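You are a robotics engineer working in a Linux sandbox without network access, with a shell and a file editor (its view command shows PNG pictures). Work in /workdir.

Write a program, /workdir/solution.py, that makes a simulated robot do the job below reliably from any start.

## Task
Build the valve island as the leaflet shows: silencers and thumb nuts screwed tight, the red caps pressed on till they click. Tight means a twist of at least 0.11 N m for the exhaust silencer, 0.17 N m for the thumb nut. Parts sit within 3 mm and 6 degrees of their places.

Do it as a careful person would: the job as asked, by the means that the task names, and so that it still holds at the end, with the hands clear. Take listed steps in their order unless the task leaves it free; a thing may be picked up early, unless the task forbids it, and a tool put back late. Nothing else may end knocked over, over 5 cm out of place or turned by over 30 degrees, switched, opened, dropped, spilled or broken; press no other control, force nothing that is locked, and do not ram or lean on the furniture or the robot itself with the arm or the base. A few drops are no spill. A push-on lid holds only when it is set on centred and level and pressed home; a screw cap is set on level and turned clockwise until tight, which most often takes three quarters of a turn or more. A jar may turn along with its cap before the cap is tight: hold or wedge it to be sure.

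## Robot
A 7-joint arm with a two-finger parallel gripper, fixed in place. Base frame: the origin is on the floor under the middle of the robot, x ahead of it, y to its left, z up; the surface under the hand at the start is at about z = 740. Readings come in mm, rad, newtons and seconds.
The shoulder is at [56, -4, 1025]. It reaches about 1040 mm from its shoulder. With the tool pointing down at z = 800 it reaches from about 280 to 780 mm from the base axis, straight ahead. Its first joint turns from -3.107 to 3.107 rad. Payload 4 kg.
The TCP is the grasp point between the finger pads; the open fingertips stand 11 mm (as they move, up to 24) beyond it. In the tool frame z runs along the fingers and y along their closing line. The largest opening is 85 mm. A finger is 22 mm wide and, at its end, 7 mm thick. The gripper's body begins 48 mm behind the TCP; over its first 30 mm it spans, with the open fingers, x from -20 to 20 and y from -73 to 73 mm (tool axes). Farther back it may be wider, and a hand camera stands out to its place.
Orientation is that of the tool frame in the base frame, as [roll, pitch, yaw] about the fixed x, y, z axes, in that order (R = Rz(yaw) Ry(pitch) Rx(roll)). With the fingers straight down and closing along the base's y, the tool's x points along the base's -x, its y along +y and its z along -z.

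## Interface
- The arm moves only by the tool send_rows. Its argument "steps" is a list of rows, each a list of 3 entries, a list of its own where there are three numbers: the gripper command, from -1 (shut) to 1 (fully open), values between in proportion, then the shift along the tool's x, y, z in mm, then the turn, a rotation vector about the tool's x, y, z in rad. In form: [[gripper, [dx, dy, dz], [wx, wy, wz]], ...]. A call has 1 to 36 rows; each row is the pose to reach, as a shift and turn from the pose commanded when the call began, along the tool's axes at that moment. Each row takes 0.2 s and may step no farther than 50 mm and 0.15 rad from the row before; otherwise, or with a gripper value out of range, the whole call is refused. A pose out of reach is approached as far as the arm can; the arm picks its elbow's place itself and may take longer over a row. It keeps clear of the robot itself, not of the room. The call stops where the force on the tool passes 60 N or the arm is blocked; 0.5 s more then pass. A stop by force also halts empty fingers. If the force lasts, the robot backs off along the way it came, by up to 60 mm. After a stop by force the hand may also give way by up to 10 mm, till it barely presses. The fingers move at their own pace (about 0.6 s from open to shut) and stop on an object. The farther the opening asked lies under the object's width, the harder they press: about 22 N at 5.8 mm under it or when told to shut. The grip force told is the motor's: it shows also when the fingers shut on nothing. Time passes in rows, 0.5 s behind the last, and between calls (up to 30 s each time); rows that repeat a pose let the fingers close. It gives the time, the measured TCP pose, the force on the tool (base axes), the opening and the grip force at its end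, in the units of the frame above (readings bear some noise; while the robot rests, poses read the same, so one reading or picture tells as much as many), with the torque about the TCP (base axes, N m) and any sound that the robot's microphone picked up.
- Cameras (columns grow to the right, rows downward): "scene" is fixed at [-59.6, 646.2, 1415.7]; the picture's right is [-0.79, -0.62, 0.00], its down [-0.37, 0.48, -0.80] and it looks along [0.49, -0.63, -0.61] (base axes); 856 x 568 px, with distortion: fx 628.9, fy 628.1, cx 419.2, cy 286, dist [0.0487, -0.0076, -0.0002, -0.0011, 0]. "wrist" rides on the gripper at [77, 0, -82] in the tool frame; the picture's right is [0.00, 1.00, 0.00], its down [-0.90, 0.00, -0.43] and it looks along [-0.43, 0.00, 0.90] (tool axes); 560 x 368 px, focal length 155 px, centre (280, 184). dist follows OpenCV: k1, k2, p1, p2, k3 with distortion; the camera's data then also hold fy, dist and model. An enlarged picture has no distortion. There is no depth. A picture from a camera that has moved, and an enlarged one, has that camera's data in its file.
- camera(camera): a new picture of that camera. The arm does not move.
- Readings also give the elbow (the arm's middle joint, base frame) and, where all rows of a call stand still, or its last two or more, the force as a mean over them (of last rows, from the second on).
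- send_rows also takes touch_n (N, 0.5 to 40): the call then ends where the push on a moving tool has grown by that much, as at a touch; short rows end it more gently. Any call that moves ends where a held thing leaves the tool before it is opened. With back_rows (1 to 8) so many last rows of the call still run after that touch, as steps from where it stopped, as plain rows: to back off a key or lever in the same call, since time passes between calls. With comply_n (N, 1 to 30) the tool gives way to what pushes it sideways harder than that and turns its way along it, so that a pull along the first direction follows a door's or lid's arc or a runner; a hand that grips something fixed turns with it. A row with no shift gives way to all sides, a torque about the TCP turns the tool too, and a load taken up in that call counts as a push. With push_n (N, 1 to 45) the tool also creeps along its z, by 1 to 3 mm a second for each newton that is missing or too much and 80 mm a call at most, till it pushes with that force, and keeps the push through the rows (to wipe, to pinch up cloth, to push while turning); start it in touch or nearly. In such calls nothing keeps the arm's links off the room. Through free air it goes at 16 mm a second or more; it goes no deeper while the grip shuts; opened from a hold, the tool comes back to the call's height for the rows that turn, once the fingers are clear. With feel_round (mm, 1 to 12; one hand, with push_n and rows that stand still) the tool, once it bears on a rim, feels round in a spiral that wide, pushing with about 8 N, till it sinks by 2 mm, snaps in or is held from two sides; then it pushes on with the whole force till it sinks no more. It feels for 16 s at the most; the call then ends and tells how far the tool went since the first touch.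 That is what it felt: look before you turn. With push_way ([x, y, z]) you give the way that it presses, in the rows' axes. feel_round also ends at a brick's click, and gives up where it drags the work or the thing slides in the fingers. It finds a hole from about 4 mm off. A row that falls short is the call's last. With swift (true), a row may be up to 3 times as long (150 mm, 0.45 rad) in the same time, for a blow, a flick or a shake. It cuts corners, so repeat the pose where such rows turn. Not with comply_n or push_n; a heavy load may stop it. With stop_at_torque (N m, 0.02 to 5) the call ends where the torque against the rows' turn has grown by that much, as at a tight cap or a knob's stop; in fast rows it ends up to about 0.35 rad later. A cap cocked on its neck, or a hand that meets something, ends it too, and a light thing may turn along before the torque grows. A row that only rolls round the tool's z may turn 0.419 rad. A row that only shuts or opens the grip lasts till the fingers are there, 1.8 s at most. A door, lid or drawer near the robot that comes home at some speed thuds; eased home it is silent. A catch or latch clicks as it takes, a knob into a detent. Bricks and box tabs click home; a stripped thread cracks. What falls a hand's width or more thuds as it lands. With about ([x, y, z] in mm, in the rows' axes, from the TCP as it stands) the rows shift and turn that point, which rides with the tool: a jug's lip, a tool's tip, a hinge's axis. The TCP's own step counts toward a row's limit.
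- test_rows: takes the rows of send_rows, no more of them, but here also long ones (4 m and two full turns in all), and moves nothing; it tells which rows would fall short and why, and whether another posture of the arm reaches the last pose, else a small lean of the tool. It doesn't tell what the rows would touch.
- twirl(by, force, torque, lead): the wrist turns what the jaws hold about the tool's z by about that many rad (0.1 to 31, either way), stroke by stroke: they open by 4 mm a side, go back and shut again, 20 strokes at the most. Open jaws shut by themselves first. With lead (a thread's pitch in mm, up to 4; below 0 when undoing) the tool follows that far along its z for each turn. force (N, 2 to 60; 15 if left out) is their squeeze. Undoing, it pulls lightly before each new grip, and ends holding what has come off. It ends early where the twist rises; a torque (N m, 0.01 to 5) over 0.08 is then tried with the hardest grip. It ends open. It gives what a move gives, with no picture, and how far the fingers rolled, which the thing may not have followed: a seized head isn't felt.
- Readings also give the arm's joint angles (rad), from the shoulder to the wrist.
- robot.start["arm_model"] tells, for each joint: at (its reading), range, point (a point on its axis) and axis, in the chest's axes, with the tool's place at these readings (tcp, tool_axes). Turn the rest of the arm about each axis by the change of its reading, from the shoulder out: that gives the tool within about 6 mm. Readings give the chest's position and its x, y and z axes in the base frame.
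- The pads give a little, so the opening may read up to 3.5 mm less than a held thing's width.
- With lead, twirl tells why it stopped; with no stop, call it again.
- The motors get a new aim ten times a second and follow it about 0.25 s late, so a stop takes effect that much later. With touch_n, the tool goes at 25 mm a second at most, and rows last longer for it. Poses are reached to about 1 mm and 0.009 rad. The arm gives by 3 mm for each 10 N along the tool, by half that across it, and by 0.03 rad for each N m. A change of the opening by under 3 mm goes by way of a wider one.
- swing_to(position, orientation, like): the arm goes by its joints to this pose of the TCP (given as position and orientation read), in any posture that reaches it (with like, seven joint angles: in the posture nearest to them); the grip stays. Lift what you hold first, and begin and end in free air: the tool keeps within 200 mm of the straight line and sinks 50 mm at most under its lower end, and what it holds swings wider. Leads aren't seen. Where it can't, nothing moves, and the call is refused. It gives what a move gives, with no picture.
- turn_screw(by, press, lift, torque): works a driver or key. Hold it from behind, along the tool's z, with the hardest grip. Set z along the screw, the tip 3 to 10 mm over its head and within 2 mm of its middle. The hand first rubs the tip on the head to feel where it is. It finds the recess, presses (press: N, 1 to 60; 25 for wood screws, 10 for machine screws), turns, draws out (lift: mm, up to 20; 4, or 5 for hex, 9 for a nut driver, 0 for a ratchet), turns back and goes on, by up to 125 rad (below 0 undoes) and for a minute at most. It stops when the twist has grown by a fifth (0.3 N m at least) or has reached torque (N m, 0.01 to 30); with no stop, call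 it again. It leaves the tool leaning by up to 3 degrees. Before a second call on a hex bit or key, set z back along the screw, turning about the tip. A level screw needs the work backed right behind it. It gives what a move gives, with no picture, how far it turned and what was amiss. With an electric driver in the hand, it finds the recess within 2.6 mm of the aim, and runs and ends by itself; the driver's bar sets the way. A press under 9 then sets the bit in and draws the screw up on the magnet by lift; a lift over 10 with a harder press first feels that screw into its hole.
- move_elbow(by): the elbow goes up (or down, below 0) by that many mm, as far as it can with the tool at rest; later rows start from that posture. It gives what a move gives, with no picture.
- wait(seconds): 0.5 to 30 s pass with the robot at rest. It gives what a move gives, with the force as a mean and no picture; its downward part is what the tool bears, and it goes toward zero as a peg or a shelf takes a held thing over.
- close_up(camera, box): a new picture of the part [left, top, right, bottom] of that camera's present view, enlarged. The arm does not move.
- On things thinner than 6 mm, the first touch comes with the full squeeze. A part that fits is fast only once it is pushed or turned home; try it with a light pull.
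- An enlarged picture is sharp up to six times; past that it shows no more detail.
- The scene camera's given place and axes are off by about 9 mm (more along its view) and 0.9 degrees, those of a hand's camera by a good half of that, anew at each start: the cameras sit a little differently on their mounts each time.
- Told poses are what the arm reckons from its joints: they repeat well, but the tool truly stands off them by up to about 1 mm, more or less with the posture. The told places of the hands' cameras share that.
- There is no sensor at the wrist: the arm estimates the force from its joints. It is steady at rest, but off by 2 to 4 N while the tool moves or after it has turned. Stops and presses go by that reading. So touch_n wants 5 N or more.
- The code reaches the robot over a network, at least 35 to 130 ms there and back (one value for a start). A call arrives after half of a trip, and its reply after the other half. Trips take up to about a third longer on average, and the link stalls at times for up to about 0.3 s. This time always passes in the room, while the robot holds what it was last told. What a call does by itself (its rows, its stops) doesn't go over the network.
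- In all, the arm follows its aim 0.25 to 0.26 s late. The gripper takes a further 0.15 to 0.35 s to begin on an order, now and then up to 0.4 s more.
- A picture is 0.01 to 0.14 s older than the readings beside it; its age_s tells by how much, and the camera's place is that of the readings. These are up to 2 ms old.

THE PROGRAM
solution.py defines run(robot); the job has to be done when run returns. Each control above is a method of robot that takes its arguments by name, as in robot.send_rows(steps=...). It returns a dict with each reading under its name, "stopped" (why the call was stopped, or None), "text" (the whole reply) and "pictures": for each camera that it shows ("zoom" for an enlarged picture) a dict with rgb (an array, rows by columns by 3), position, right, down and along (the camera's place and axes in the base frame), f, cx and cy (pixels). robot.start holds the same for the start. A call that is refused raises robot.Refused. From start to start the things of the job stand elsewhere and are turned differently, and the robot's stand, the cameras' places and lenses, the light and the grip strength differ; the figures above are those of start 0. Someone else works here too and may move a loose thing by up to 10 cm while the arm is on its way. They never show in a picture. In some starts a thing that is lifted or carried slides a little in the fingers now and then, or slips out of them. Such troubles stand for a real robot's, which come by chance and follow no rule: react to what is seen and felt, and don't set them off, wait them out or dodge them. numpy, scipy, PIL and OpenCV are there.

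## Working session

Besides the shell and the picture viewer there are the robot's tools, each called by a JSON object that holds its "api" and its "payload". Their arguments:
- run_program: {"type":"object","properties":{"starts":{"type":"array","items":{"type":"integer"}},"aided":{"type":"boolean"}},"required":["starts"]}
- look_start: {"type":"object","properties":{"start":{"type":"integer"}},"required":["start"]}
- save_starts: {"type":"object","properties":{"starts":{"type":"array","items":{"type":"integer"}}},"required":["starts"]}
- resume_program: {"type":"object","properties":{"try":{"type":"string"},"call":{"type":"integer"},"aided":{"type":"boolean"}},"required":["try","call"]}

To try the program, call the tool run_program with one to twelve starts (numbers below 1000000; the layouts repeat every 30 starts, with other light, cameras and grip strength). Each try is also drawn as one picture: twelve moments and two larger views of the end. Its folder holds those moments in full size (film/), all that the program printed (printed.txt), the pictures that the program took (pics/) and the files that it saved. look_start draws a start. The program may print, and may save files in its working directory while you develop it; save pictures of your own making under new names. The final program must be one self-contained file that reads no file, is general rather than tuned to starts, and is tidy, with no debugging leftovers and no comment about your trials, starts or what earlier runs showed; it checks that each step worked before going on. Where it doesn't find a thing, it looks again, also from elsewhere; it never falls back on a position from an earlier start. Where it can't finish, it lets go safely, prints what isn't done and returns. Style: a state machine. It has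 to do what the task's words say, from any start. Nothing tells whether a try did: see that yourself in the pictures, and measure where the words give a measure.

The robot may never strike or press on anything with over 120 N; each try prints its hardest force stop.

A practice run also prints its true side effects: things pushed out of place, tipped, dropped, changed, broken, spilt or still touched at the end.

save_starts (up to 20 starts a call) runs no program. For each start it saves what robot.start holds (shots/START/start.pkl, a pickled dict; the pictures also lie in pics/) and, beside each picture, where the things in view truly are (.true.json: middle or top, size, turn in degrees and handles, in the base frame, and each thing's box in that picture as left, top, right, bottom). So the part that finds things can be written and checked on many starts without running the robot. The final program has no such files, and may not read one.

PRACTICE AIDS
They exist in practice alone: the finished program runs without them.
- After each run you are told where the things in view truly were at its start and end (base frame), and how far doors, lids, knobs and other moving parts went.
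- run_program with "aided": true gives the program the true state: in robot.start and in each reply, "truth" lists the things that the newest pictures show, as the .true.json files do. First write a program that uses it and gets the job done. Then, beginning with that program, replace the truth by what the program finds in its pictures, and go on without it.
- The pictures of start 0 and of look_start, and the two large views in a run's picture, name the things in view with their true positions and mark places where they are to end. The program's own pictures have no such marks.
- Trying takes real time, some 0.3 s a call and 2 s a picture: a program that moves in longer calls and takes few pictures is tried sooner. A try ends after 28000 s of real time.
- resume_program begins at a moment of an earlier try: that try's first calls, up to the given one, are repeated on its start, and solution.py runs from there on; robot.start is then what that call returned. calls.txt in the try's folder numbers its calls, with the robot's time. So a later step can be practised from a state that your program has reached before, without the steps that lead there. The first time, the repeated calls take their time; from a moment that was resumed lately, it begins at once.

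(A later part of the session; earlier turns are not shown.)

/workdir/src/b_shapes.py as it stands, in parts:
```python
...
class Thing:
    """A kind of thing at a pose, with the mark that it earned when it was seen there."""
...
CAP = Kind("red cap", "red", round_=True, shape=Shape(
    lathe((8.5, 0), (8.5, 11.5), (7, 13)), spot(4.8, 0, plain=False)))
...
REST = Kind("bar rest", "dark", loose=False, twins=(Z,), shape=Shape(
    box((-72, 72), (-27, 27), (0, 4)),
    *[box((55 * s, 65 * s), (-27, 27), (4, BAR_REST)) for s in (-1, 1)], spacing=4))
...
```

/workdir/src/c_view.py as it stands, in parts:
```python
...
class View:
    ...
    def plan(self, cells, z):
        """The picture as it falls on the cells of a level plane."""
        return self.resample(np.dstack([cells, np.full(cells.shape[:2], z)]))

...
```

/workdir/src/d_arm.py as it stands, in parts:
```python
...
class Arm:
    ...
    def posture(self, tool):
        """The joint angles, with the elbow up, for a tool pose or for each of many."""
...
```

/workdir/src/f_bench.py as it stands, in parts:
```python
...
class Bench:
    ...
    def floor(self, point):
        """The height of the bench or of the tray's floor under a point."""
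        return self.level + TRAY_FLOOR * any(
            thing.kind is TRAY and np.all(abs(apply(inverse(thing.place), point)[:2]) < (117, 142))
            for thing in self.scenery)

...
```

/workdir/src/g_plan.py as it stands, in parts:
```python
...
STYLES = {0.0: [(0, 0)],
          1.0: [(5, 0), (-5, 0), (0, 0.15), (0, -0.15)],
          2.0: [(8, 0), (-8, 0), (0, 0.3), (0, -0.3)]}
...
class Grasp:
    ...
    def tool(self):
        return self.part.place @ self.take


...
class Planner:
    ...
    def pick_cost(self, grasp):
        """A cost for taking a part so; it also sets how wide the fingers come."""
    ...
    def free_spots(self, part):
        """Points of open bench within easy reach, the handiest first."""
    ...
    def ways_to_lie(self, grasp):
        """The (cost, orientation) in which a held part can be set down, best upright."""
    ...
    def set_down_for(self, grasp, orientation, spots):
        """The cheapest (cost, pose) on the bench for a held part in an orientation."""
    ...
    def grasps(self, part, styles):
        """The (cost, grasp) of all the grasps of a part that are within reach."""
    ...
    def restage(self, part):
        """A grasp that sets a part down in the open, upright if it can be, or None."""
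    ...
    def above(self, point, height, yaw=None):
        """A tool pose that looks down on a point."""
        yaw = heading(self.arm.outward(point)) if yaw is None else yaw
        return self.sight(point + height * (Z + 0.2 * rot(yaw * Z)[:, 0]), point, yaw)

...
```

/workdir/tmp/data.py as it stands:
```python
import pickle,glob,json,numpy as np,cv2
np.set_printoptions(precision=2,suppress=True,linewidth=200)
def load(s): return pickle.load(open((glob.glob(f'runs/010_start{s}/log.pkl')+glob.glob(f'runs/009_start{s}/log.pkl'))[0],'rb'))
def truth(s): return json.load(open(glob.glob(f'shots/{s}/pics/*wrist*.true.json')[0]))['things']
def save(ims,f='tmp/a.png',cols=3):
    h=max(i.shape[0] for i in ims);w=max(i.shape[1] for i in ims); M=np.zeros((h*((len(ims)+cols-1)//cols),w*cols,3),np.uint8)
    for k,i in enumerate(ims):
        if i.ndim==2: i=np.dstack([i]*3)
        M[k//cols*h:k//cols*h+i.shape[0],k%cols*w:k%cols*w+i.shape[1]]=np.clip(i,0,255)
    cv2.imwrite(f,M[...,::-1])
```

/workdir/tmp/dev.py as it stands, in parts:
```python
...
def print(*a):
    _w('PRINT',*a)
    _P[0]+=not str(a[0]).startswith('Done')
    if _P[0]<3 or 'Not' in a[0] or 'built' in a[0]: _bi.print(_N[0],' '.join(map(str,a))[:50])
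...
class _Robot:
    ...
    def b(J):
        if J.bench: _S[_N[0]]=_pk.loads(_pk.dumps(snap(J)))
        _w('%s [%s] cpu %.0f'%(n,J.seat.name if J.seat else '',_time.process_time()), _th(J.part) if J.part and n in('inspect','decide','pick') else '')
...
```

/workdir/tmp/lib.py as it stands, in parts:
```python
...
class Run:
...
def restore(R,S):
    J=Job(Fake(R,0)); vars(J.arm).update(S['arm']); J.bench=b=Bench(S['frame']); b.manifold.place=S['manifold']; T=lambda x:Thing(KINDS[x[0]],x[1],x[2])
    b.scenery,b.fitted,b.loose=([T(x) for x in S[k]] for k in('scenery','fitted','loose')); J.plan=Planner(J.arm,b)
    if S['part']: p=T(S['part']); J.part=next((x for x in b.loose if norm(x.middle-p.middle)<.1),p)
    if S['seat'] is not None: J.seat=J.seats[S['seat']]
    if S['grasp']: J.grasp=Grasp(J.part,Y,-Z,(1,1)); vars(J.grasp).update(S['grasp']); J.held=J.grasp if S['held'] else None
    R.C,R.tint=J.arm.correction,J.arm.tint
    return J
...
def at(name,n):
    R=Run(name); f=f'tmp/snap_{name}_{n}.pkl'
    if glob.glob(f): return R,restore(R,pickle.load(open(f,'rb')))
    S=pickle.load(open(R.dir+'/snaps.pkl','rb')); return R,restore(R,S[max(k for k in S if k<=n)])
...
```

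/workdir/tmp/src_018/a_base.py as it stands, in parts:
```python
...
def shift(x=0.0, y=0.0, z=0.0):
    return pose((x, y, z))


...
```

```bash
cd /workdir; cat src/d_arm.py src/f_bench.py
```

```text
# ---------------------------------------------------------------- the arm

POSE_SCATTER = np.array([0.35, 0.003])  # of the tool about its command: mm, rad
GIVE = 0.6  # of the arm and its servos along the tool, mm per N


def awkward(angles):
    """Whether the wrist is near or past its dead point, where rows may turn it over."""
    return np.sin(np.maximum(angles[..., 5], 0)) * np.cos(angles[..., 4]) < 0.12


class Arm:
    """Moves the tool through poses of the base frame and keeps track of the commanded pose."""

    def __init__(self, robot):
        self.robot = robot
        model, chest = robot.start["arm_model"], np.array(robot.start["chest position"])
        joints = chest + model["point"]
        self.shoulder = np.array([*joints[0, :2], joints[1, 2]])
        self.upper, self.fore = norm(joints[3] - joints[1]), norm(joints[5] - joints[3])
        self.hand = norm(joints[5] - chest - model["tcp"])
        self.limits = np.array(model["range"])
        self.correction, self.tint = np.eye(4), np.ones(3)
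        self.bias, self.pictures = np.zeros(3), 0
        self.opening, self.clicked = FULL_GAP, False
        self.aim, self.doubt = np.eye(4), np.ones(2)
        self.take(robot.start)
        self.seen(robot.start["pictures"]["wrist"])

    # readings

    def take(self, reply, expected=None):
        """Notes a reply; True if the tool is where it was expected.

        Readings scatter about the commanded pose, which is therefore filtered from them."""
        self.reply = reply
        self.gap, self.joints = reply["finger_gap"], np.array(reply["joint angles"])
        self.stopped = reply.get("stopped") or ""
        self.clicked |= any(sound in str(reply.get("heard")) for sound in ("click", "snap"))
        self.force = np.array(reply.get("mean force") or reply["contact_force"])
        self.tool = pose(np.array(reply["position"]) + self.bias,
                         Rotation.from_euler("xyz", reply["orientation"]).as_matrix())
        if expected is None:
            self.aim, self.doubt = self.tool.copy(), 9 * POSE_SCATTER ** 2
            return False
        off, twist = self.tool[:3, 3] - expected[:3, 3], rotvec(self.tool @ inverse(expected))
        self.doubt += (self.doubt[1] * norm(expected[:3, 3] - self.aim[:3, 3]) ** 2 + 0.002, 1e-7)
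        agrees = np.array([norm(off) < 3 + 2 * np.sqrt(self.doubt[0]), norm(twist) < 0.02])
        gain = np.where(agrees, self.doubt / (self.doubt + POSE_SCATTER ** 2), 1)
        self.aim = pose(expected[:3, 3] + gain[0] * off, rot(gain[1] * twist) @ expected[:3, :3])
        self.doubt = gain * POSE_SCATTER ** 2
        if self.stopped:
            self.aim[:3, 3], self.doubt[0] = self.tool[:3, 3], 4.0
        return agrees.all() and not self.stopped

    def seen(self, picture):
        """Makes a view of a hand picture, and keeps the readings in step with its pose."""
        view = View(picture, self.correction, self.tint, self.gap)
        self.pictures += 1
        change = (view.tool[:3, 3] - self.reply["position"] - self.bias) / min(self.pictures, 12)
        self.bias = self.bias + change
        self.aim[:3, 3] += change
        self.tool = view.tool
        return view

    def look(self, point=None, zoom=1.0):
        """A hand picture, enlarged about a point."""
        if point is None:
            return self.seen(self.robot.camera(camera="wrist")["pictures"]["wrist"])
        local = apply(inverse(self.tool @ CAMERA_MOUNT @ self.correction), point)
        half = WRIST_PICTURE / 2 / zoom
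        middle = local[:2] / max(local[2], 1.0) * WRIST_FOCAL + WRIST_PICTURE / 2
        middle = np.clip(middle, half, WRIST_PICTURE - half)
        frame = [int(round(v)) for v in (*(middle - half), *(middle + half))]
        return self.seen(self.robot.close_up(camera="wrist", box=frame)["pictures"]["zoom"])

    # reach

    def wrist(self, tool):
        return (tool[..., :3, 3] - self.hand * tool[..., :3, 2] - self.shoulder).T

    def posture(self, tool):
        """The joint angles, with the elbow up, for a tool pose or for each of many."""
        x, y, z = self.wrist(tool)
        azimuth, radius = np.arctan2(y, x), np.hypot(x, y)
        elbow = np.arccos(np.clip((radius ** 2 + z ** 2 - self.upper ** 2 - self.fore ** 2)
                                  / (2 * self.upper * self.fore), -1, 1))
        pitch = (np.arctan2(radius, z)
                 - np.arctan2(self.fore * np.sin(elbow), self.upper + self.fore * np.cos(elbow)))
        forearm = Rotation.from_euler("ZY", np.stack([azimuth, pitch + elbow], axis=-1))
        ahead, aside, along = np.moveaxis(forearm.inv().as_matrix() @ tool[..., :3, :3], -2, 0)
        roll = np.arctan(aside.T[2] / (ahead.T[2] + 1e-9))
        flex = np.arctan2(ahead.T[2] * np.cos(roll) + aside.T[2] * np.sin(roll), along.T[2])
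        spin = wrap(np.pi - np.arctan2(*(aside.T * np.cos(roll) - ahead.T * np.sin(roll))[:2]))
        return np.stack([azimuth, pitch, 0 * roll, elbow, -roll, flex, spin], axis=-1)

    def plain(self):
        """Whether the arm is in such a posture now, with shoulder and wrist not bent backward."""
        return self.joints[1] > 0 and not awkward(self.joints)

    def reaches(self, tool):
        """Whether the arm takes a tool pose, or each of many, with some room to spare."""
        (x, y, z), angles = self.wrist(tool), self.posture(tool)
        inside = (angles > self.limits[:, 0] + 0.1) & (angles < self.limits[:, 1] - 0.05)
        return (inside.all(axis=-1) & (angles[..., 3] > 0.35) & ((np.hypot(x, y) > 270) | (z > 0))
                & (abs(angles[..., 6]) < 2.7) & (abs(self.spin(tool)) < 2.7))

    def enters(self, tool):
        """Whether the arm reaches a pose and the way in to it."""
        return self.reaches(tool) & self.reaches(tool @ shift(z=-70))

    def outward(self, point):
        return (point - self.shoulder) * (1, 1, 0)

    def spin(self, tool):
        """The tool's yaw against the outward direction; the last joint follows this closely."""
        yaw = np.arctan2(tool[..., 1, 0] + tool[..., 0, 1], tool[..., 0, 0] - tool[..., 1, 1])
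        return wrap(yaw - heading(self.outward(tool[..., :3, 3]).T))

    def arc(self, start, end, count):
        """Poses from start to end round the shoulder, turning the way the last joint allows."""
        def polar(tool):
            way = self.outward(tool[:3, 3])
            lean = rot(-heading(way) * Z) @ bend(-Z, tool[:3, 2])
            return np.r_[heading(way), norm(way), tool[2, 3], self.spin(tool), lean]

        first, last = polar(start), polar(end)
        first[3] = self.joints[6] + wrap(first[3] - self.joints[6])
        poses = []
        for azimuth, radius, z, spin, *lean in np.linspace(first, last, count + 1)[1:]:
            round_ = rot(azimuth * Z)
            x, y, _ = self.shoulder + radius * round_[:, 0]
            poses.append(pointing_down((x, y, z), azimuth + spin, round_ @ lean))
        return poses

    def sweep(self, start, end, finer=1):
        """An arc in steps that a row may take, or finer."""
        poses = [start] + self.arc(start, end, 12)
        steps = [inverse(a) @ b for a, b in zip(poses, poses[1:])]
        rows = 12 * max(max(norm(s[:3, 3]) / 45, norm(rotvec(s)) / 0.14) for s in steps)
        return self.arc(start, end, finer * int(np.ceil(rows + 1e-6)))

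    @staticmethod
    def line(start, end, step):
        """Poses along a straight line, at most step apart."""
        way, twist = end[:3, 3] - start[:3, 3], rotvec(end @ inverse(start))
        count = int(np.ceil(max(norm(way) / step, norm(twist) / 0.12, 1e-6)))
        return [pose(start[:3, 3] + way * t, rot(twist * t) @ start[:3, :3])
                for t in np.linspace(0, 1, count + 1)[1:]]

    # motion

    def rows(self, poses):
        local = [inverse(self.aim) @ target for target in poses]
        grip = float(np.clip(2 * self.opening / FULL_GAP - 1, -1, 1))
        return [[grip, p[:3, 3].tolist(), rotvec(p).tolist()] for p in local]

    def follow(self, poses, **options):
        """Goes through the poses; True if nothing stopped the move."""
        while poses:
            too_far = [norm(rotvec(inverse(self.aim) @ p)) > 2.9 for p in poses[:36]]
            count = (too_far + [True]).index(True)
            reply = self.robot.send_rows(steps=self.rows(poses[:count]), **options)
            if not self.take(reply, poses[count - 1]):
                return False
            poses = poses[count:]
        return True

    def go(self, poses):
        """Goes through the poses. After a small miss it lets the arm settle, or corrects it."""
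        if self.follow(poses):
            return
        if not self.stopped and norm((self.tool - poses[-1])[:3, 3]) < 15 and norm(self.force) < 10:
            self.aim = poses[-1].copy()
            if self.follow([self.aim]) or self.straight(poses[-1]):
                return
        raise Trouble(self.stopped or "the arm fell short")

    def straight(self, target, step=20.0, **options):
        return self.follow(self.line(self.aim, target, step), **options)

    def swing_to(self, target, like):
        """Goes by the joints, if it can, to a pose in free air, in the posture for another pose."""
        with suppress(self.robot.Refused):
            self.take(self.robot.swing_to(
                position=(target[:3, 3] - self.bias).tolist(), like=self.posture(like).tolist(),
                orientation=Rotation.from_matrix(target[:3, :3]).as_euler("xyz").tolist()))
        if self.stopped:
            raise Trouble(self.stopped)

    def grip(self, opening):
        self.opening = opening
        self.follow([self.aim])

    def push(self, force, rows=8, **options):
        """Presses along the tool with a force."""
        self.take(self.robot.send_rows(steps=self.rows([self.aim] * rows), push_n=force, **options))

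    def ease(self):
        """Takes most of the push off what the tool bears on."""
        bearing = -self.force @ self.tool[:3, 2]
        if bearing > 6:
            self.follow([self.aim @ shift(z=-GIVE * (bearing - 3))])

    def twirl(self, angle, **options):
        """Turns a part in strokes; gives the twist that it ended at, or 0 if it turned freely."""
        self.take(self.robot.twirl(by=float(angle), **options))
        self.opening = self.gap
        told = re.search(r"about ([\d.]+) N m", self.stopped)
        return float(told[1]) if told else options["torque"] * ("rose to" in self.stopped)

    def raise_elbow(self):
        if abs(self.joints[2]) > 0.35:
            self.take(self.robot.move_elbow(by=200), self.aim)


# ---------------------------------------------------------------- the bench

WORK_AREA = np.array([(-610, -235), (590, 440)])  # searched, about the manifold


class Bench:
    """What is known to be on the bench."""

    def __init__(self, frame):
        self.frame = frame  # on the manifold, with y away from the robot
        self.manifold = Thing(MANIFOLD, frame)
        self.scenery, self.fitted, self.loose = [], [], []

    @property
    def level(self):
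        return self.frame[2, 3] - MANIFOLD_HEIGHT

    def things(self, but=None):
        return [thing for thing in (self.manifold, *self.scenery, *self.fitted, *self.loose)
                if thing is not but]

    def parts(self, kind):
        return [thing for thing in self.loose if thing.kind is kind]

    def at(self, x, y, z=0.0):
        """A point given along and across the manifold, and above the bench."""
        return apply(self.frame, (x, y, z - MANIFOLD_HEIGHT))

    def covers(self, point, margin=0):
        local = apply(inverse(self.frame), point)[:2]
        return np.all(local > WORK_AREA[0] - margin) and np.all(local < WORK_AREA[1] + margin)

    def floor(self, point):
        """The height of the bench or of the tray's floor under a point."""
        return self.level + TRAY_FLOOR * any(
            thing.kind is TRAY and np.all(abs(apply(inverse(thing.place), point)[:2]) < (117, 142))
            for thing in self.scenery)

    def screens(self, but=None):
        """The things whose outlines are known well enough to tell what they hide."""
        return [thing for thing in self.things(but) if thing.kind not in (TRAY, *STRAYS.values())]

    def screened(self, views, point, but=None):
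        """The views that show a point, each behind the things that may hide it."""
        near = [thing for thing in self.screens(but)
                if norm(thing.middle - point) < thing.shape.radius + 150]
        return [view.behind(near) for view in views if view.shows(point[None])[0]]

    def find_scenery(self, views):
        """Finds the tray, the bin and the leaflet; True if all are known."""
        yaws = heading(self.frame[:, 0]) + np.radians(np.arange(-24, 25, 4))
        for kind in (LEAFLET, TRAY, BIN):
            if not any(thing.kind is kind for thing in self.scenery):
                if kind is LEAFLET:
                    points = [self.at(x, y) for x in (-180, 0, 180) for y in (200, 300)]
                else:
                    points = [point for view in views for _, point in blobs(
                        view, self.at(0, 100, 10), 800, {kind.colour: 50}, step=12.0)[:2]
                        if self.covers(point)]
                looks = TRAY_OUTLINE if kind is TRAY else kind
                behind = [view.behind(self.screens()) for view in views]
                thing = find_large(looks, behind, points, yaws, self.level)
                self.scenery += [Thing(kind, thing.place, thing.mark)] if thing else []
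        return len(self.scenery) == 3

    def update(self, view, middle, reach):
        """Checks the loose things about a point against a view, and adds new ones."""
        for thing in list(self.loose):
            if (norm(thing.middle[:2] - middle[:2]) < reach and thing.kind is not REST
                    and thing in self.loose):
                self.check(thing, [view])
        self.discover(view, middle, reach)

    def discover(self, view, middle, reach):
        """Adds the things that a view shows about a point."""
        plane = np.r_[middle[:2], self.level + TRAY_FLOOR + 1]
        for colour, point in blobs(view.behind(self.screens()), plane, reach, BLOB_SIZES):
            if self.covers(point, 30) and view.behind(self.screens()).shows(point[None])[0]:
                self.explain(colour, point, view)

    def check(self, thing, views, afresh=False):
        """Follows a thing that a view shows well; asks again what it is, if that is in doubt."""
        views = self.screened(views, thing.middle, but=thing)
        if not views or views[0].shows(apply(thing.place, thing.shape.points[::5])).mean() < 0.7:
            return
        seen = thing if thing.kind in STRAYS.values() else settle(thing.kind, thing.place, views)
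        if afresh or seen.mark < SURE_MARK:
            other = self.identify(thing.kind.colour, thing.middle, views)
            seen = other if other and other.mark > seen.mark + 0.03 else seen
        if (seen.kind is thing.kind and seen.mark > least_mark(thing.kind)
                and norm(seen.middle - thing.middle) < 1.5):
            seen.mark = max(seen.mark, min(thing.mark, GOOD_MARK + 0.01))  # shade blurs its edges
        self.loose.remove(thing)
        if seen.mark > GOOD_MARK and seen.kind is thing.kind:
            thing.place, thing.mark = seen.place, seen.mark
            self.add(thing)
        elif seen.mark > GOOD_MARK:
            self.add(seen)

    def identify(self, colour, point, views):
        floors = [self.floor(point)] + [self.level + BAR_REST] * (colour == BAR.colour)
        return identify(views, point, [kind for kind in (*PARTS, HOLDER) if kind.colour == colour],
                        floors)

    def explain(self, colour, point, view):
        """Adds the thing that a blob is, if it is one."""
        views, floor = self.screened([view], point), self.floor(point)
        thing = self.identify(colour, point, views) if views else None
        if thing and thing.mark > GOOD_MARK:
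            self.add(thing)
        elif colour in STRAYS and (colour != BAR.colour or floor == self.level):
            x, y, _ = view.on_level(point, floor + 12)
            if self.clearances(STRAYS[colour].shape, shift(x, y, floor + 10)).min() > 0:
                self.add(Thing(STRAYS[colour], shift(x, y, floor), 0.0))

    def find_askew(self, kind, views, middle):
        """Looks about a point for a part that leans on something or lies on top of it."""
        alike = [thing for thing in self.screens() if thing.kind.colour == kind.colour]
        for point in clumps([view.behind(alike) for view in views], kind.colour, middle):
            near = self.screened(views, point)
            if len(near) > 1 and self.covers(point):
                for thing in identify_askew(near, point, kind):
                    if thing.mark > GOOD_MARK and self.add(thing):
                        return

    def add(self, thing):
        """Notes a thing, unless a surer one takes up the same room; True if it did."""
        clashes = [other for other in self.things() if other.kind not in (REST, TRAY, LEAFLET, BIN)
                   and gap_between(thing.shape, thing.place, other.shape, other.place)
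                   < -2 - POCKET_DEPTH * (other.kind is MANIFOLD)]
        if self.covers(thing.middle) and all(
                other in self.loose and other.mark < thing.mark for other in clashes):
            self.loose = [other for other in self.loose if other not in clashes] + [thing]
            if thing.kind is BAR and abs(thing.place[2, 3] - self.level - BAR_REST) < 3:
                self.add_rest(Thing(REST, shift(z=-BAR_REST) @ thing.place))
        return thing in self.loose

    def add_rest(self, rest):
        """Notes the rest under the bar, unless it is known to be elsewhere."""
        if all(norm(known.middle - rest.middle) < 8 for known in self.parts(REST)):
            self.loose = [rest] + [
                other for other in self.loose if other.kind is BAR or other.kind is not REST
                and gap_between(rest.shape, rest.place, other.shape, other.place) > -4]

    def intruders(self):
        """The loose parts that lie on the manifold or rise over it close by."""
        return [thing for thing in self.loose if thing.kind in PARTS
                and thing.shape.heights(thing.place)[1] > self.frame[2, 3]
                and gap_between(thing.shape, thing.place, MANIFOLD.shape, self.manifold.place)
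                < 20 + 60 * (thing.middle[2] > self.frame[2, 3] + 10)]

    def clearances(self, shape, place, but=None):
        """How far a shape at a pose stays from each thing that is near it."""
        middle = apply(place, shape.middle)
        low = shape.heights(place)[0]
        return np.array([gap_between(shape, place, thing.shape, thing.place)
                         for thing in self.things(but)
                         if norm(thing.middle - middle) < thing.shape.radius + shape.radius + 30
                         and thing.shape.heights(thing.place)[1] > low - 30] + [30.0])


def gap_between(first, first_place, second, second_place):
    """The gap between two shapes, up to 30 mm; below 0 if they overlap."""
    gap, relative = 30.0, inverse(first_place) @ second_place
    for shape, other, change in ((first, second, relative), (second, first, inverse(relative))):
        points = apply(change, other.points)
        points = points[np.all(abs(points - shape.middle) < shape.half + gap, axis=1)]
        gap = min(gap, shape.distance(points).min()) if len(points) else gap
    return gap
```

```bash
cd /workdir; sed -n 1,330p src/h_job.py
```

```text
# ---------------------------------------------------------------- the leaflet


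class Mount:
    """How a kind of part goes on, with the features that show its seat to the camera.

    Level is the seat's height on the manifold. Rim and entered are heights of the part's foot
    above the seat: where it stands if it misses the hole, and under which it is surely in.
    A part that would hide its seat from the camera is first held aside."""

    def __init__(self, level, rim, entered, *features, pitch=0.0, torque=0.0, aside=0.0):
        self.level, self.rim, self.entered = level, rim, entered
        self.pitch, self.torque, self.aside = pitch, torque, aside
        self.features = Kind("seat", None, Shape(*features, spacing=1), loose=False)


def pin(radius, height, chamfer, at=(0, 0)):
    return lathe((radius, 0), (radius, height - chamfer), (radius - chamfer, height), at=at)


POCKET = Mount(0.0, POCKET_DEPTH, 2.0, *[spot(4.4, 0, (0, y)) for y in (-14, 0, 14)])
MOUNTS = {
    SILENCER: Mount(-8.4, 8.4, 7.0, spot(6, 8.4), pitch=1.34, torque=0.17),
    GREEN: POCKET, ORANGE: POCKET, BLOCK: POCKET,
    BAR: Mount(28.0, 16.0, 3.0, *[pin(3, 16, 0.7, (x, 0)) for x, _ in STUDS], aside=-16.0),
    NUT: Mount(36.0, 8.0, 7.2, pin(3, 8, 0.7), pitch=1.0, torque=0.23),
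    COIL: Mount(28.0, 34.0, 3.0, pin(4.5, 34, 1.1)),
    CAP: Mount(52.6, 9.4, 3.0, pin(4.5, 9.4, 1.1))}


class Seat:
    """A place on the manifold for one part."""

    def __init__(self, kind, where, x, y):
        self.kind, self.mount, self.name = kind, MOUNTS[kind], f"{kind.name} {where}"
        self.local = shift(x, y, self.mount.level)
        self.thing = None
        self.felt = self.clicked = False  # whether the part was felt to bear, and heard to snap


def leaflet():
    """The seats in the leaflet's order."""
    seats = [Seat(SILENCER, f"in port {n + 1}", *at) for n, at in enumerate(PORTS)]
    seats += [Seat(kind, f"in pocket {n + 1}", POCKETS[n], 0)
              for kind, n in ((GREEN, 0), (GREEN, 3), (ORANGE, 1), (ORANGE, 4), (BLOCK, 2))]
    seats += [Seat(BAR, "on the studs", 0, STUDS[0][1])]
    seats += [Seat(NUT, f"on stud {n + 1}", *at) for n, at in enumerate(STUDS)]
    return seats + [Seat(kind, f"on valve {n + 1}", POCKETS[n], STEM[1])
                    for kind in (COIL, CAP) for n in (0, 1, 3, 4)]


# ---------------------------------------------------------------- the state machine

BENCH_HEIGHT = 740.0
STANDOFF = 55.0  # from a part, for the last look before taking it
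HOVER = 30.0  # over a rim, for the last look before fitting
NUT_GAP = 0.6  # left under a nut till both are on, so that the bar stays level
MOST_STATES = 150  # for one item of the agenda
MOST_TROUBLES = 8


class Job:
    """The state machine. Each state is a method that returns the next one, or None at the end."""

    def __init__(self, robot):
        self.robot, self.arm = robot, Arm(robot)
        self.bench = self.plan = None
        self.seats, self.agenda = leaflet(), []
        for seat in self.seats:
            self.agenda += self.items_for(seat)
        self.seat = self.part = self.grasp = self.held = None
        self.last_seen = {}  # where a part of a kind went missing
        self.searches = dict.fromkeys(PARTS, 0)
        self.states = self.troubles = 0
        self.surveyed = self.audited = self.aligned = False

    def items_for(self, seat):
        """The (state, seat) items that put a part on and make it fast."""
        items = [(self.fetch, seat)]
        if seat.kind is SILENCER:
            items.append((self.tighten, seat))
        elif seat.kind is CAP:
            items.append((self.press, seat))
        elif seat.kind is NUT:
            items.append((self.run_down, seat))
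            first, second = (other for other in self.seats if other.kind is NUT)
            if seat is second or second.thing:
                items += [(self.tighten, nut) for nut in (first, second, first)]
        return items

    def run(self):
        state = self.locate if self.arm.plain() else self.unfold
        while state:
            self.states += 1
            try:
                state = state()
            except (Trouble, self.robot.Refused, ArithmeticError, ValueError, cv2.error) as trouble:
                print(f"{state.__name__}: {trouble}")
                self.troubles += 1
                state = None if state == self.finish else self.recover
            if state and (self.troubles > MOST_TROUBLES or self.states > MOST_STATES):
                state = self.finish
        if self.agenda:
            print("Not done:", ", ".join(dict.fromkeys(seat.name for _, seat in self.agenda)))
        else:
            print("The valve island is built.")

    # helpers

    def move(self, target):
        """Goes over everything to a pose. The wrist passes its dead point by a swing, high up."""
        arm, plan = self.arm, self.plan
        if awkward(arm.joints):
            leaning, plumb = plan.swing_ends(arm.aim, self.held)
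            arm.follow(plan.way(leaning, self.held))
            arm.swing_to(plumb, plumb)
        if awkward(arm.posture(target)):
            leaning, plumb = plan.swing_ends(target, self.held)
            arm.go(plan.way(plumb, self.held))
            arm.swing_to(leaning, target)
        arm.go(plan.way(target, self.held))
        arm.raise_elbow()

    def slide(self, target, step=15.0):
        """Goes straight to a pose nearby."""
        self.arm.go(self.arm.line(self.arm.aim, target, step))

    def lower(self, target, step=2.0, slack=np.inf):
        """Goes straight toward a pose till it touches, which must be within slack of the pose.

        The force reading is noisy in motion, so an earlier touch is felt for a second time."""
        for _ in range(2):
            self.arm.straight(target, step, touch_n=7)
            if self.held and not self.holding():
                raise Trouble("the part has left the fingers")
            if norm(self.arm.tool[:3, 3] - target[:3, 3]) < slack:
                return
        raise Trouble("something is in the way")

    def holding(self):
        return abs(self.arm.gap - self.held.width) < 3.5

    def in_hand(self):
        return Thing(self.held.part.kind, self.arm.tool @ inverse(self.held.hold))

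    def place_of(self, seat):
        return self.bench.manifold.place @ seat.local

    def close_look(self, thing):
        return self.arm.look(thing.middle, 1.0 if thing.kind is BAR else 3.0)

    def study(self, point, reach, zoom):
        """Takes a picture and brings what is known about a point up to date."""
        view = self.arm.look(point, zoom)
        self.bench.update(view.behind([self.in_hand()] if self.held else []), point, reach)
        return view

    def circle(self, point, spins, eye):
        """Takes the camera to one side of a point after another, and yields at each."""
        for spin in sorted(spins, key=lambda spin: -spin * self.arm.joints[6]):
            yaw = heading(self.arm.outward(point)) + spin
            self.move(self.plan.sight(point + rot(yaw * Z) @ eye, point, yaw))
            yield

    def realign(self):
        """Measures anew where the manifold stands, and moves all that belongs to it along."""
        bench, point, self.aligned = self.bench, self.bench.manifold.middle, True
        views = [self.arm.look(point, 1.3).behind([self.in_hand()] if self.held else [])
                 for _ in self.circle(point, (-2, 0, 2), (60, 0, 260))]
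        place = find_island(bench.manifold, bench.fitted, views)
        if place is None:
            raise Trouble("the manifold does not show")
        if self.held and self.held.final:
            self.held.goal = place @ inverse(bench.manifold.place) @ self.held.goal
        bench.manifold.place = place
        for seat in self.seats:
            if seat.thing:
                seat.thing.place = self.place_of(seat) @ shift(
                    z=seat.thing.place[2, 3] - self.place_of(seat)[2, 3])

    def done(self):
        """Strikes the present item off the agenda."""
        self.agenda.pop(0)
        self.states, self.troubles, self.aligned = 0, 0, False
        return self.choose

    def lose(self, kind, point):
        """Notes where a part went missing; the search for it begins there."""
        self.last_seen[kind], self.searches[kind] = point, 0

    def missing(self):
        """Whether fewer loose parts of the present kind are known than are still needed."""
        kind = self.seat.kind
        return len(self.bench.parts(kind)) < sum(seat.kind is kind and not seat.thing
                                                 for seat in self.seats)

    # getting to know the bench

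    def unfold(self):
        """Goes to a lookout high over the bench, another after each failure, in a plain posture."""
        arm = self.arm
        azimuth = 0.35 * (self.troubles // 2) * (-1) ** self.troubles
        x, y, _ = arm.shoulder + 450 * rot(azimuth * Z)[:, 0]
        lookout = pointing_down((x, y, BENCH_HEIGHT + 360), azimuth)
        arm.follow(arm.sweep(arm.aim, lookout))
        if not arm.plain():
            arm.swing_to(lookout, lookout)
        if not arm.plain():
            raise Trouble("the arm cannot take its working posture")
        return self.locate

    def locate(self):
        """Spots the manifold in a wide picture."""
        arm = self.arm
        middle = np.array([400, 0, BENCH_HEIGHT + MANIFOLD_HEIGHT])
        mark, place = spot_manifold(arm.look(), middle, 800, np.radians(np.arange(0, 180, 4)), 2.5)
        if mark < 0.2:
            raise Trouble("the manifold is not in sight")
        if place[:3, 1] @ arm.outward(place[:3, 3]) < 0:
            place = place @ turn(np.pi * Z)
        self.bench = Bench(place)
        self.plan = Planner(arm, self.bench)
        return self.calibrate

    def calibrate(self):
        """Looks at the manifold from several sides to learn its pose and the camera's."""
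        arm, guess = self.arm, self.bench.frame
        middle, views = guess[:3, 3], []
        for quarter, ahead, aside, height in ((0, 55, 0, 270), (0, 120, 0, 200), (1, 40, 70, 200),
                                              (1, 40, -70, 200), (2, -30, 0, 210)):
            yaw = heading(guess[:, 0]) + quarter * np.pi / 2
            self.move(self.plan.sight(middle + rot(yaw * Z) @ (ahead, aside, height), middle, yaw))
            views.append(arm.look(middle, 2.0))
        traces = [trace for trace in (trace_rings(view, guess) for view in views) if trace]
        if len(traces) < 4:
            raise Trouble("the manifold's pockets do not show")
        correction, place, misfit = calibrate(traces)
        if misfit > 1.5:
            raise Trouble("the views of the manifold disagree")
        arm.correction, arm.tint = correction, arm.tint * colour_cast(views[0])
        for view in views:
            view.pose = view.told @ correction
        self.bench.frame, self.bench.manifold.place = place, facing_front(place, views)
        return self.survey

    def survey(self):
        """Looks over the whole bench from high up."""
        bench, wide, close = self.bench, [], []
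        yaw = heading(bench.frame[:, 1])
        for x, (y, eye) in product((380, 0, -400), ((-20, 55), (280, 120))):
            self.move(self.plan.sight(bench.at(x, eye, 400), bench.at(x, y), yaw))
            wide.append(self.arm.look())
            close.append((self.arm.look(bench.at(x, y), 2.2), bench.at(x, y)))
        bench.find_scenery(wide)
        for view, point in close:
            bench.discover(view, point, 380)
        self.surveyed, self.states, self.troubles = True, 0, 0
        return self.choose

    def search(self):
        """Looks from three sides at one more part of the bench, first where a part was lost."""
        bench, kind, views = self.bench, self.seat.kind, []
        around = self.last_seen.get(kind)
        points = [bench.at(x, y) for x in range(-500, 520, 200) for y in (-120, 70, 260)]
        if around is not None:
            points += [np.r_[around[:2], bench.level], bench.at(-90, 0), bench.at(90, 0)]
            points.sort(key=lambda point: norm(point - around))
        if self.searches[kind] >= 2 * len(points):
            return self.finish
        lap, index = divmod(self.searches[kind], len(points))
        point, known = points[index], len(bench.parts(kind))
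        self.searches[kind] += 1
        for _ in self.circle(point, np.array([-2, 0, 2]) * (1 - 0.3 * lap), (90, 0, 260)):
            if not bench.find_scenery([]):
                bench.find_scenery([self.arm.look()])
            views.append(self.study(point + 20 * Z, 240, 1.8))
            if len(bench.parts(kind)) > known:
                return self.choose
        bench.find_askew(kind, views, point)
        return self.choose

    # taking a part

    def choose(self):
        if not self.agenda:
            return self.audit
        state, self.seat = self.agenda[0]
        return state

    def fetch(self):
        """Chooses a loose part for the present seat. A lost one is sought: it may be in the way."""
        kind, goal = self.seat.kind, self.place_of(self.seat)[:3, 3]
        parts, intruders = self.bench.parts(kind), self.bench.intruders()
        if not parts or kind in self.last_seen and self.missing() and self.searches[kind] < 3:
            return self.search
        self.part = min(parts, key=lambda part: (
            part not in intruders, norm(part.middle - goal) + 400 * (not part.upright)))
        return self.inspect

    def refind(self):
        """Takes the part of the chosen kind that is nearest now; gives how far off it is."""
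        kind, before = self.part.kind, self.part.middle
        parts = self.bench.parts(kind)
        self.part = min(parts, key=lambda part: norm(part.middle - before), default=self.part)
        off = norm(self.part.middle - before) if parts else np.inf
        if off > 40:
            self.lose(kind, before)
        return off

    def inspect(self):
        """Looks at the chosen part and its neighbours from above; twice if it is not plain."""
        point = self.part.middle
        height, zoom = (260, 1.6) if self.part.kind is BAR else (210, 1.8)
        self.move(self.plan.above(point, height))
        first = self.study(point, 150, zoom)
        if self.refind() > 40:
            return self.choose
        if not self.part.upright or self.part.mark < 0.75:
            yaw = heading(self.arm.outward(point)) + np.pi / 2
            self.move(self.plan.sight(point + rot(yaw * Z) @ (120, 0, 170), point, yaw))
            self.bench.check(self.part, [self.arm.look(point, 1.5 * zoom), first], afresh=True)
            if self.refind() > 40:
                return self.choose
        return self.decide

    def decide(self):
        """Plans a grasp that fits the part, or else one that moves it or what is in its way."""
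        part, seat = self.part, self.seat
        self.grasp = self.plan.direct(part, self.place_of(seat)) if part.kind is seat.kind else None
        near = sorted((other for other in self.bench.loose
```

```bash
cd /workdir; sed -n 331,640p src/h_job.py
```

```text
                       if other.kind in PARTS and norm(other.middle - part.middle) < 110),
                      key=lambda other: norm(other.middle - part.middle))
        for other in dict.fromkeys(self.bench.intruders() + near):
            if not self.grasp:
                self.part, self.grasp = other, self.plan.restage(other)
        if not self.grasp:
            raise Trouble(f"no way to take the {part.kind.name}")
        return self.pick

    def pick(self):
        """Looks once more from close by, then takes the part."""
        arm, grasp, part = self.arm, self.grasp, self.part
        arm.opening = grasp.opening
        self.plan.tried.append(grasp.tool)
        self.move(grasp.tool @ shift(z=-STANDOFF))
        self.study(part.middle, 70, 1.2 if part.kind is BAR else 2.4)
        if self.refind() > 4:
            return self.choose
        if self.part is not part or self.plan.pick_cost(grasp) == np.inf:
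            return self.decide
        arm.opening = grasp.opening
        self.slide(grasp.tool @ shift(z=-STANDOFF + 8))
        self.lower(grasp.tool, 5.0, slack=2.5)
        return self.grip

    def grip(self):
        """Shuts the fingers if the part is still between them, and notes how it sits there."""
        arm, grasp, part = self.arm, self.grasp, self.part
        self.bench.loose.remove(part)
        view = self.close_look(part).behind(self.bench.screens())
        seen = settle(part.kind, part.place, [view], (1.3, 0.8))
        mark, share = judge(part.kind, seen.place, view)
        if mark > least_mark(part.kind) or share < 0.4 or self.troubles > 1:
            arm.grip(0.0)
        if abs(arm.gap - grasp.width) > 3.5:
            self.lose(part.kind, part.middle)
            raise Trouble(f"the {part.kind.name} is not between the fingers")
        view = self.close_look(part)
        x, _, z = (inverse(grasp.tool) @ view.tool)[:3, 3]
        place = view.tool @ inverse(grasp.hold @ shift(x, 0, z))
        level = rot(heading(view.tool[:3, 1]) * Z)
        place = refine(part.shape, place, [view], (0, 1, 0, 0, 0, 0), level, (1.5, 0.8, 0.6))
        grasp.hold = inverse(place) @ view.tool
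        grasp.seeming = inverse(place) @ fit_in_hand(part.shape, place, view)
        self.held = grasp
        return self.carry if grasp.final else self.set_down

    def gauge(self, view):
        """Measures how the part sits in the fingers; gives how far it has slid and turned."""
        held = self.held
        expected = view.tool @ inverse(held.hold)
        place = find_in_hand(held.part.kind, expected @ held.seeming, view)
        if place is None:
            raise Trouble("the part does not show in the fingers")
        place = place @ inverse(held.seeming)
        held.hold = inverse(place) @ view.tool
        middle = held.part.shape.middle
        return (view.tool[:3, :3].T @ (apply(place, middle) - apply(expected, middle)),
                norm(rotvec(place @ inverse(expected))))

    def release(self, spare=RELEASE):
        """Opens the fingers a little and draws them back."""
        arm, width, self.held = self.arm, self.held.width, None
        arm.ease()
        arm.grip(width + spare)
        self.slide(arm.aim @ shift(z=-STANDOFF))

    def set_down(self):
        """Sets the held part down on open bench."""
        held = self.held
        self.move(shift(z=HOVER) @ held.goal @ held.hold)
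        slid, turned = self.gauge(self.study(held.goal[:3, 3], 90, 1.6))
        if turned > 0.1 or norm(slid) > 2 or not self.plan.free(held, held.goal, 6, held.hold):
            return self.unload
        self.slide(shift(z=6) @ held.goal @ held.hold)
        self.lower(shift(z=-2.5) @ held.goal @ held.hold, slack=9.0)
        fall = held.part.shape.heights(held.goal)[0] - self.bench.level
        self.part = Thing(held.part.kind, shift(z=-fall) @ held.goal)
        self.bench.loose.append(self.part)
        self.release(14)
        return self.inspect if self.part.kind is self.seat.kind else self.choose

    def unload(self):
        """Chooses where to set down a part that cannot go where it was meant to."""
        held = self.held
        held.part.place = self.arm.tool @ inverse(held.hold)
        _, held.goal = self.plan.lay_down(held, self.plan.free_spots(held.part))
        if held.goal is None:
            raise Trouble("no place to set the part down")
        held.final = False
        return self.set_down

    # fitting it

    def carry(self):
        """Brings the part over its seat, and measures both in one picture."""
        held, mount = self.held, self.seat.mount
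        over = (mount.rim + HOVER) * Z + mount.aside * self.bench.manifold.place[:3, 1]
        self.move(pose(over) @ held.goal @ held.hold)
        middle = (self.in_hand().middle + held.goal[:3, 3]) / 2
        view = self.arm.look(middle, 1.4 if self.seat.kind is BAR else 3.0)
        slid, turned = self.gauge(view)
        x, _, _ = inverse(held.hold)[:3, 3]
        tilt = np.arccos(min(-held.hold[2, 2], 1.0))
        if tilt > 0.15 or (mount.pitch and (tilt > 0.04 or abs(x) > 1.2)):
            return self.unload
        mark, place = self.sight_seat(view.behind([self.in_hand()]))
        expected = self.place_of(self.seat)
        if not self.aligned and (mark < 0.4 or norm((place - expected)[:3, 3]) > 1.5):
            self.realign()
            return self.carry
        held.goal = pose(place[:3, 3], (place @ inverse(expected) @ held.goal)[:3, :3])
        if self.plan.crowding(held.goal @ held.hold, (held.width + RELEASE,)) == np.inf:
            return self.unload
        return self.insert

    def sight_seat(self, view):
        """The mark of the present seat's features in a view, and their pose."""
        seat, expected = self.seat, self.place_of(self.seat)
        features = seat.mount.features
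        view = view.behind(thing for thing in self.bench.fitted if thing.kind is not BAR
                           and norm(thing.middle[:2] - expected[:2, 3]) > 20)
        spin = 0.004 * (seat.kind is BAR)
        place = refine(features.shape, expected, [view], (0.7, 0.7, 0, 0, 0, spin))
        mark = judge(features, place, view)[0] * (norm((place - expected)[:3, 3]) < 3)
        return mark, place if mark > 0.4 else expected

    def height(self):
        """How high the held part's foot is above its seat."""
        return self.in_hand().place[2, 3] - self.held.goal[2, 3]

    def insert(self):
        """Lowers the part till it bears, feeling round for the hole if it stands on the rim."""
        arm, held, mount = self.arm, self.held, self.seat.mount
        seated, arm.clicked = held.goal @ held.hold, False
        self.slide(shift(z=mount.rim + HOVER - 5) @ seated)
        self.lower(shift(z=mount.rim + 4) @ seated, 5.0, slack=3.5)
        self.lower(shift(z=-2.5) @ seated)
        if self.height() > mount.entered:
            arm.push(8, feel_round=2)
            if not self.holding():
                raise Trouble("the part has left the fingers")
        if self.height() > mount.entered:
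            self.slide(shift(z=HOVER) @ arm.tool)
            self.troubles += 0.5
            return self.carry
        if mount.pitch:
            return self.screw_on
        return self.snap_on if held.part.kind is CAP else self.leave

    def screw_on(self):
        """Gives the part its first turns."""
        self.arm.push(6)
        self.arm.twirl(3 * np.pi, lead=self.seat.mount.pitch, torque=self.seat.mount.torque)
        return self.leave

    def snap_on(self):
        """Presses the held cap home, and listens for its click."""
        self.arm.push(10)
        self.seat.clicked = self.arm.clicked
        return self.leave

    def presume(self, height, felt):
        """Takes the part to be on its seat, and puts a check of that on the agenda."""
        seat = self.seat
        seat.thing, seat.felt = Thing(seat.kind, shift(z=height) @ self.place_of(seat)), felt
        self.bench.fitted.append(seat.thing)
        self.agenda[0] = (self.check, seat)

    def leave(self):
        """Lets go of the part on its seat."""
        self.presume(max(self.height(), 0) if self.seat.mount.pitch else 0.0, felt=True)
        self.release()
        return self.check

    def check(self):
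        """Sees that the part is on its seat: from where the hand is, or else from two sides."""
        highest = self.seat.mount.entered + 1
        if self.seen_seated([self.close_look(self.seat.thing)], highest) is None:
            self.measure(highest)
        return self.done()

    def seen_seated(self, views, highest):
        """The height of the part on the present seat, or None if the views do not show it there."""
        thing, mount = self.seat.thing, self.seat.mount
        bare = mount is POCKET and any(self.sight_seat(view)[0] > 0.8 for view in views)
        views = self.bench.screened(views, thing.middle, but=thing)
        if views and not bare:
            seen = find_seated(thing, views)
            off = (inverse(self.place_of(self.seat)) @ seen.place)[:3, 3]
            least = 0.7 if mount is POCKET and not self.seat.felt else 0.5
            if (seen.mark > least and norm(off[:2]) < 2.5 and -3.5 < off[2] < highest
                    and seen.place[2, 2] > (0.99 if mount.pitch else 0.997)):
                thing.place = seen.place if mount.pitch else thing.place
                return off[2]
        return None

    def measure(self, highest):
        """The height of the part on the present seat, seen from two opposite sides."""
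        seat, point = self.seat, self.seat.thing.middle
        height = self.seen_seated([self.close_look(seat.thing) for _ in self.circle(
            point, (-np.pi / 2, np.pi / 2), (77, 0, 160))], highest)
        if height is None and not self.aligned:
            self.realign()
            return self.measure(highest)
        if height is None:
            self.bench.fitted.remove(seat.thing)
            seat.thing, seat.clicked = None, False
            self.lose(seat.kind, point)
            others = [item for item in self.agenda if item[1] is not seat]
            self.agenda = self.items_for(seat) + others
            raise Trouble(f"the {seat.name} is not in its place")
        return height

    # making it fast

    def screw(self, angle):
        """Turns the part on the present seat; True if it became tight."""
        arm, seat = self.arm, self.seat
        grasp, point = Grasp(seat.thing, Y, -Z, BITES[seat.kind][0]), seat.thing.place[:3, 3]
        tool = pointing_down(point + grasp.hold[2, 3] * Z, heading(arm.outward(point)) + np.pi / 2)
        arm.opening = grasp.width + 11
        self.move(tool @ shift(z=-STANDOFF))
        self.slide(tool @ shift(z=-25))
        self.lower(tool, 5.0, slack=2.5)
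        twist = arm.twirl(angle, lead=seat.mount.pitch, torque=seat.mount.torque)
        self.slide(arm.aim @ shift(z=-STANDOFF))
        return twist >= seat.mount.torque - 0.04

    def run_down(self):
        """Turns a nut down till it nearly meets the bar."""
        way = self.measure(self.seat.mount.rim) - NUT_GAP
        if way < 0.5:
            return self.done()
        self.screw(min(way / self.seat.mount.pitch * 2 * np.pi, 15))
        return self.run_down

    def tighten(self):
        """Turns a part till the twist is reached with the part down on its seat."""
        tight, height = self.screw(15), self.measure(self.seat.mount.rim)
        if tight and height < (2.5 if self.seat.kind is SILENCER else 1.5):
            return self.done()
        if tight:
            raise Trouble(f"the {self.seat.name} jams above its seat")
        return self.tighten

    def press(self):
        """Presses a cap with the shut fingers, unless it has clicked already."""
        arm, seat = self.arm, self.seat
        if seat.clicked:
            return self.done()
        top = seat.thing.place[:3, 3] + (2 * CAP.shape.half[2] + fingertip(0)) * Z
        tool = pointing_down(top, heading(self.bench.frame[:, 0]))
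        arm.opening = 0.0
        self.move(shift(z=15) @ tool)
        self.lower(shift(z=-5) @ tool)
        arm.push(25)
        arm.ease()
        self.slide(shift(z=STANDOFF) @ arm.aim)
        arm.grip(30.0)
        self.measure(3.0)
        return self.done()

    # the end, and troubles

    def audit(self):
        """Checks once more that the parts which hold the others on are all in place."""
        if self.audited:
            return self.finish
        self.audited = True
        self.agenda = [(self.check, seat) for seat in self.seats
                       if seat.kind in (SILENCER, NUT, CAP)]
        self.move(self.plan.above(self.bench.at(0, 0, 80), 200, heading(self.bench.frame[:, 1])))
        return self.choose

    def recover(self):
        """Frees the hand after a trouble and goes on from what is then seen."""
        arm = self.arm
        if not self.surveyed:
            return self.unfold
        self.aligned = False
        if self.held and self.holding():
            arm.straight(shift(z=HOVER) @ arm.tool)
            return self.unload
        if self.held:
            point = arm.tool[:3, 3]
            self.lose(self.held.part.kind, point)
            if self.held.final and norm((point - self.held.goal[:3, 3])[:2]) < 15:
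                self.presume(0.0, felt=False)
            self.held = None
        arm.grip(min(max(arm.opening, arm.gap + 10), FULL_GAP))
        arm.straight(arm.tool @ shift(z=-STANDOFF))
        return self.choose

    def finish(self):
        """Lets go of anything held and takes the hand clear."""
        arm = self.arm
        if self.held and self.holding():
            arm.straight(shift(z=-200) @ arm.aim, 5.0, touch_n=7)
            arm.grip(self.held.width + RELEASE)
        rise = max(BENCH_HEIGHT + 250 - arm.aim[2, 3], 0)
        arm.straight(shift(z=rise) @ arm.aim)


def run(robot):
    Job(robot).run()
```

```bash
cd /workdir; cat > tmp/t7.py <<'E'
exec(open('tmp/lib.py').read())
nm='018_start13'
S=pickle.load(open('runs/%s/snaps.pkl'%nm,'rb')); S=next(S[k] for k in sorted(S) if S[k]['loose'])
R=Run(nm); J=restore(R,S); b=J.bench
b.loose=[t for t in b.loose if t.mark>.7 or t.kind is REST]
for r in CAP.rests: print(r[2,:].round(2))
rest=[r for r in CAP.rests if r[2,2]<-.9][0]
p=b.at(40,125); P=shift(p[0],p[1],b.floor(p))@rest
part=Thing(CAP,P); b.loose.append(part); J.part=part; J.seat=next(s for s in J.seats if s.kind is CAP)
J.arm.aim=J.plan.above(part.middle,210); J.arm.joints=J.arm.posture(J.arm.aim)
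pl=J.plan
g=pl.restage(part); print('tilt',np.degrees(np.arccos(-g.tool[2,2])),'goal up',g.goal[2,2])
spots=pl.free_spots(part)
opts=[(c+e,g,l) for c,g in pl.grasps(part,STYLES[0.0]) for e,l in pl.ways_to_lie(g)]
opts.sort(key=lambda o:o[0]); n=0
for c,g,l in opts:
    pc=pl.pick_cost(g)
    if pc<np.inf:
        e,goal=pl.set_down_for(g,l,spots)
        if goal is not None or n<10: print('%.2f pick %.2f set %.2f tilt %.0f up %.2f'%(c,pc,e,np.degrees(np.arccos(-g.tool[2,2])),l[2,2]))
        n+=1
        if n>150: break
E
OMP_NUM_THREADS=1 python3 tmp/t7.py | head -60
```

```text
[0. 0. 1. 0.]
[0.99 0.13 0.   8.45]
[ 0. -0. -1. 13.]
tilt 24.99999999999999 goal up -1.0375280778716435e-16
7.95 pick 0.00 set inf tilt 25 up 0.00
7.98 pick 0.00 set inf tilt 25 up 0.00
7.99 pick 0.00 set inf tilt 25 up 0.00
8.02 pick 0.00 set inf tilt 25 up 0.00
8.02 pick 0.00 set inf tilt 25 up 0.00
8.05 pick 0.00 set inf tilt 25 up 0.00
8.05 pick 0.00 set inf tilt 25 up 0.00
8.06 pick 0.00 set 0.29 tilt 25 up -0.00
8.06 pick 0.00 set inf tilt 25 up 0.00
8.09 pick 0.00 set 0.29 tilt 25 up 0.00
8.16 pick 0.00 set 0.29 tilt 25 up 0.00
8.20 pick 0.00 set 0.29 tilt 25 up 0.00
8.28 pick 0.00 set 0.29 tilt 25 up 0.00
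9.15 pick 0.00 set 0.00 tilt 0 up -1.00
9.15 pick 0.00 set 0.00 tilt 0 up -1.00
9.18 pick 0.00 set 0.00 tilt 0 up -1.00
9.18 pick 0.00 set 0.00 tilt 0 up -1.00
9.19 pick 0.00 set 0.00 tilt 0 up -1.00
9.19 pick 0.00 set 0.00 tilt 0 up -1.00
9.22 pick 0.00 set 0.03 tilt 7 up -1.00
9.22 pick 0.00 set 0.03 tilt 7 up -1.00
9.22 pick 0.00 set 0.03 tilt 7 up -1.00
9.22 pick 0.00 set 0.03 tilt 7 up -1.00
9.22 pick 0.00 set 0.00 tilt 0 up -1.00
9.22 pick 0.00 set 0.00 tilt 0 up -1.00
9.23 pick 0.00 set 0.00 tilt 0 up -1.00
9.23 pick 0.00 set 0.00 tilt 0 up -1.00
9.25 pick 0.00 set 0.03 tilt 7 up -1.00
9.25 pick 0.00 set 0.03 tilt 7 up -1.00
9.25 pick 0.00 set 0.03 tilt 7 up -1.00
9.25 pick 0.00 set 0.03 tilt 7 up -1.00
9.26 pick 0.00 set 0.03 tilt 7 up -1.00
9.26 pick 0.00 set 0.03 tilt 7 up -1.00
9.26 pick 0.00 set 0.03 tilt 7 up -1.00
9.26 pick 0.00 set 0.03 tilt 7 up -1.00
9.26 pick 0.00 set 0.00 tilt 0 up -1.00
9.26 pick 0.00 set 0.00 tilt 0 up -1.00
9.26 pick 0.00 set 0.00 tilt 0 up -1.00
9.26 pick 0.00 set 0.00 tilt 0 up -1.00
9.29 pick 0.00 set 0.03 tilt 7 up -1.00
9.29 pick 0.00 set 0.03 tilt 7 up -1.00
9.29 pick 0.00 set 0.03 tilt 7 up -1.00
9.29 pick 0.00 set 0.03 tilt 7 up -1.00
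9.29 pick 0.00 set 0.03 tilt 7 up -1.00
9.29 pick 0.00 set 0.03 tilt 7 up -1.00
9.29 pick 0.00 set 0.03 tilt 7 up -1.00
9.29 pick 0.00 set 0.03 tilt 7 up -1.00
9.29 pick 0.00 set 0.00 tilt 0 up -1.00
9.29 pick 0.00 set 0.00 tilt 0 up -1.00
9.30 pick 0.00 set 0.00 tilt 0 up -1.00
9.30 pick 0.00 set 0.00 tilt 0 up -1.00
9.30 pick 0.00 set 0.00 tilt 0 up -1.00
9.30 pick 0.00 set 0.00 tilt 0 up -1.00
9.32 pick 0.00 set 0.03 tilt 7 up -1.00
9.32 pick 0.00 set 0.03 tilt 7 up -1.00
9.32 pick 0.00 set 0.03 tilt 7 up -1.00
```

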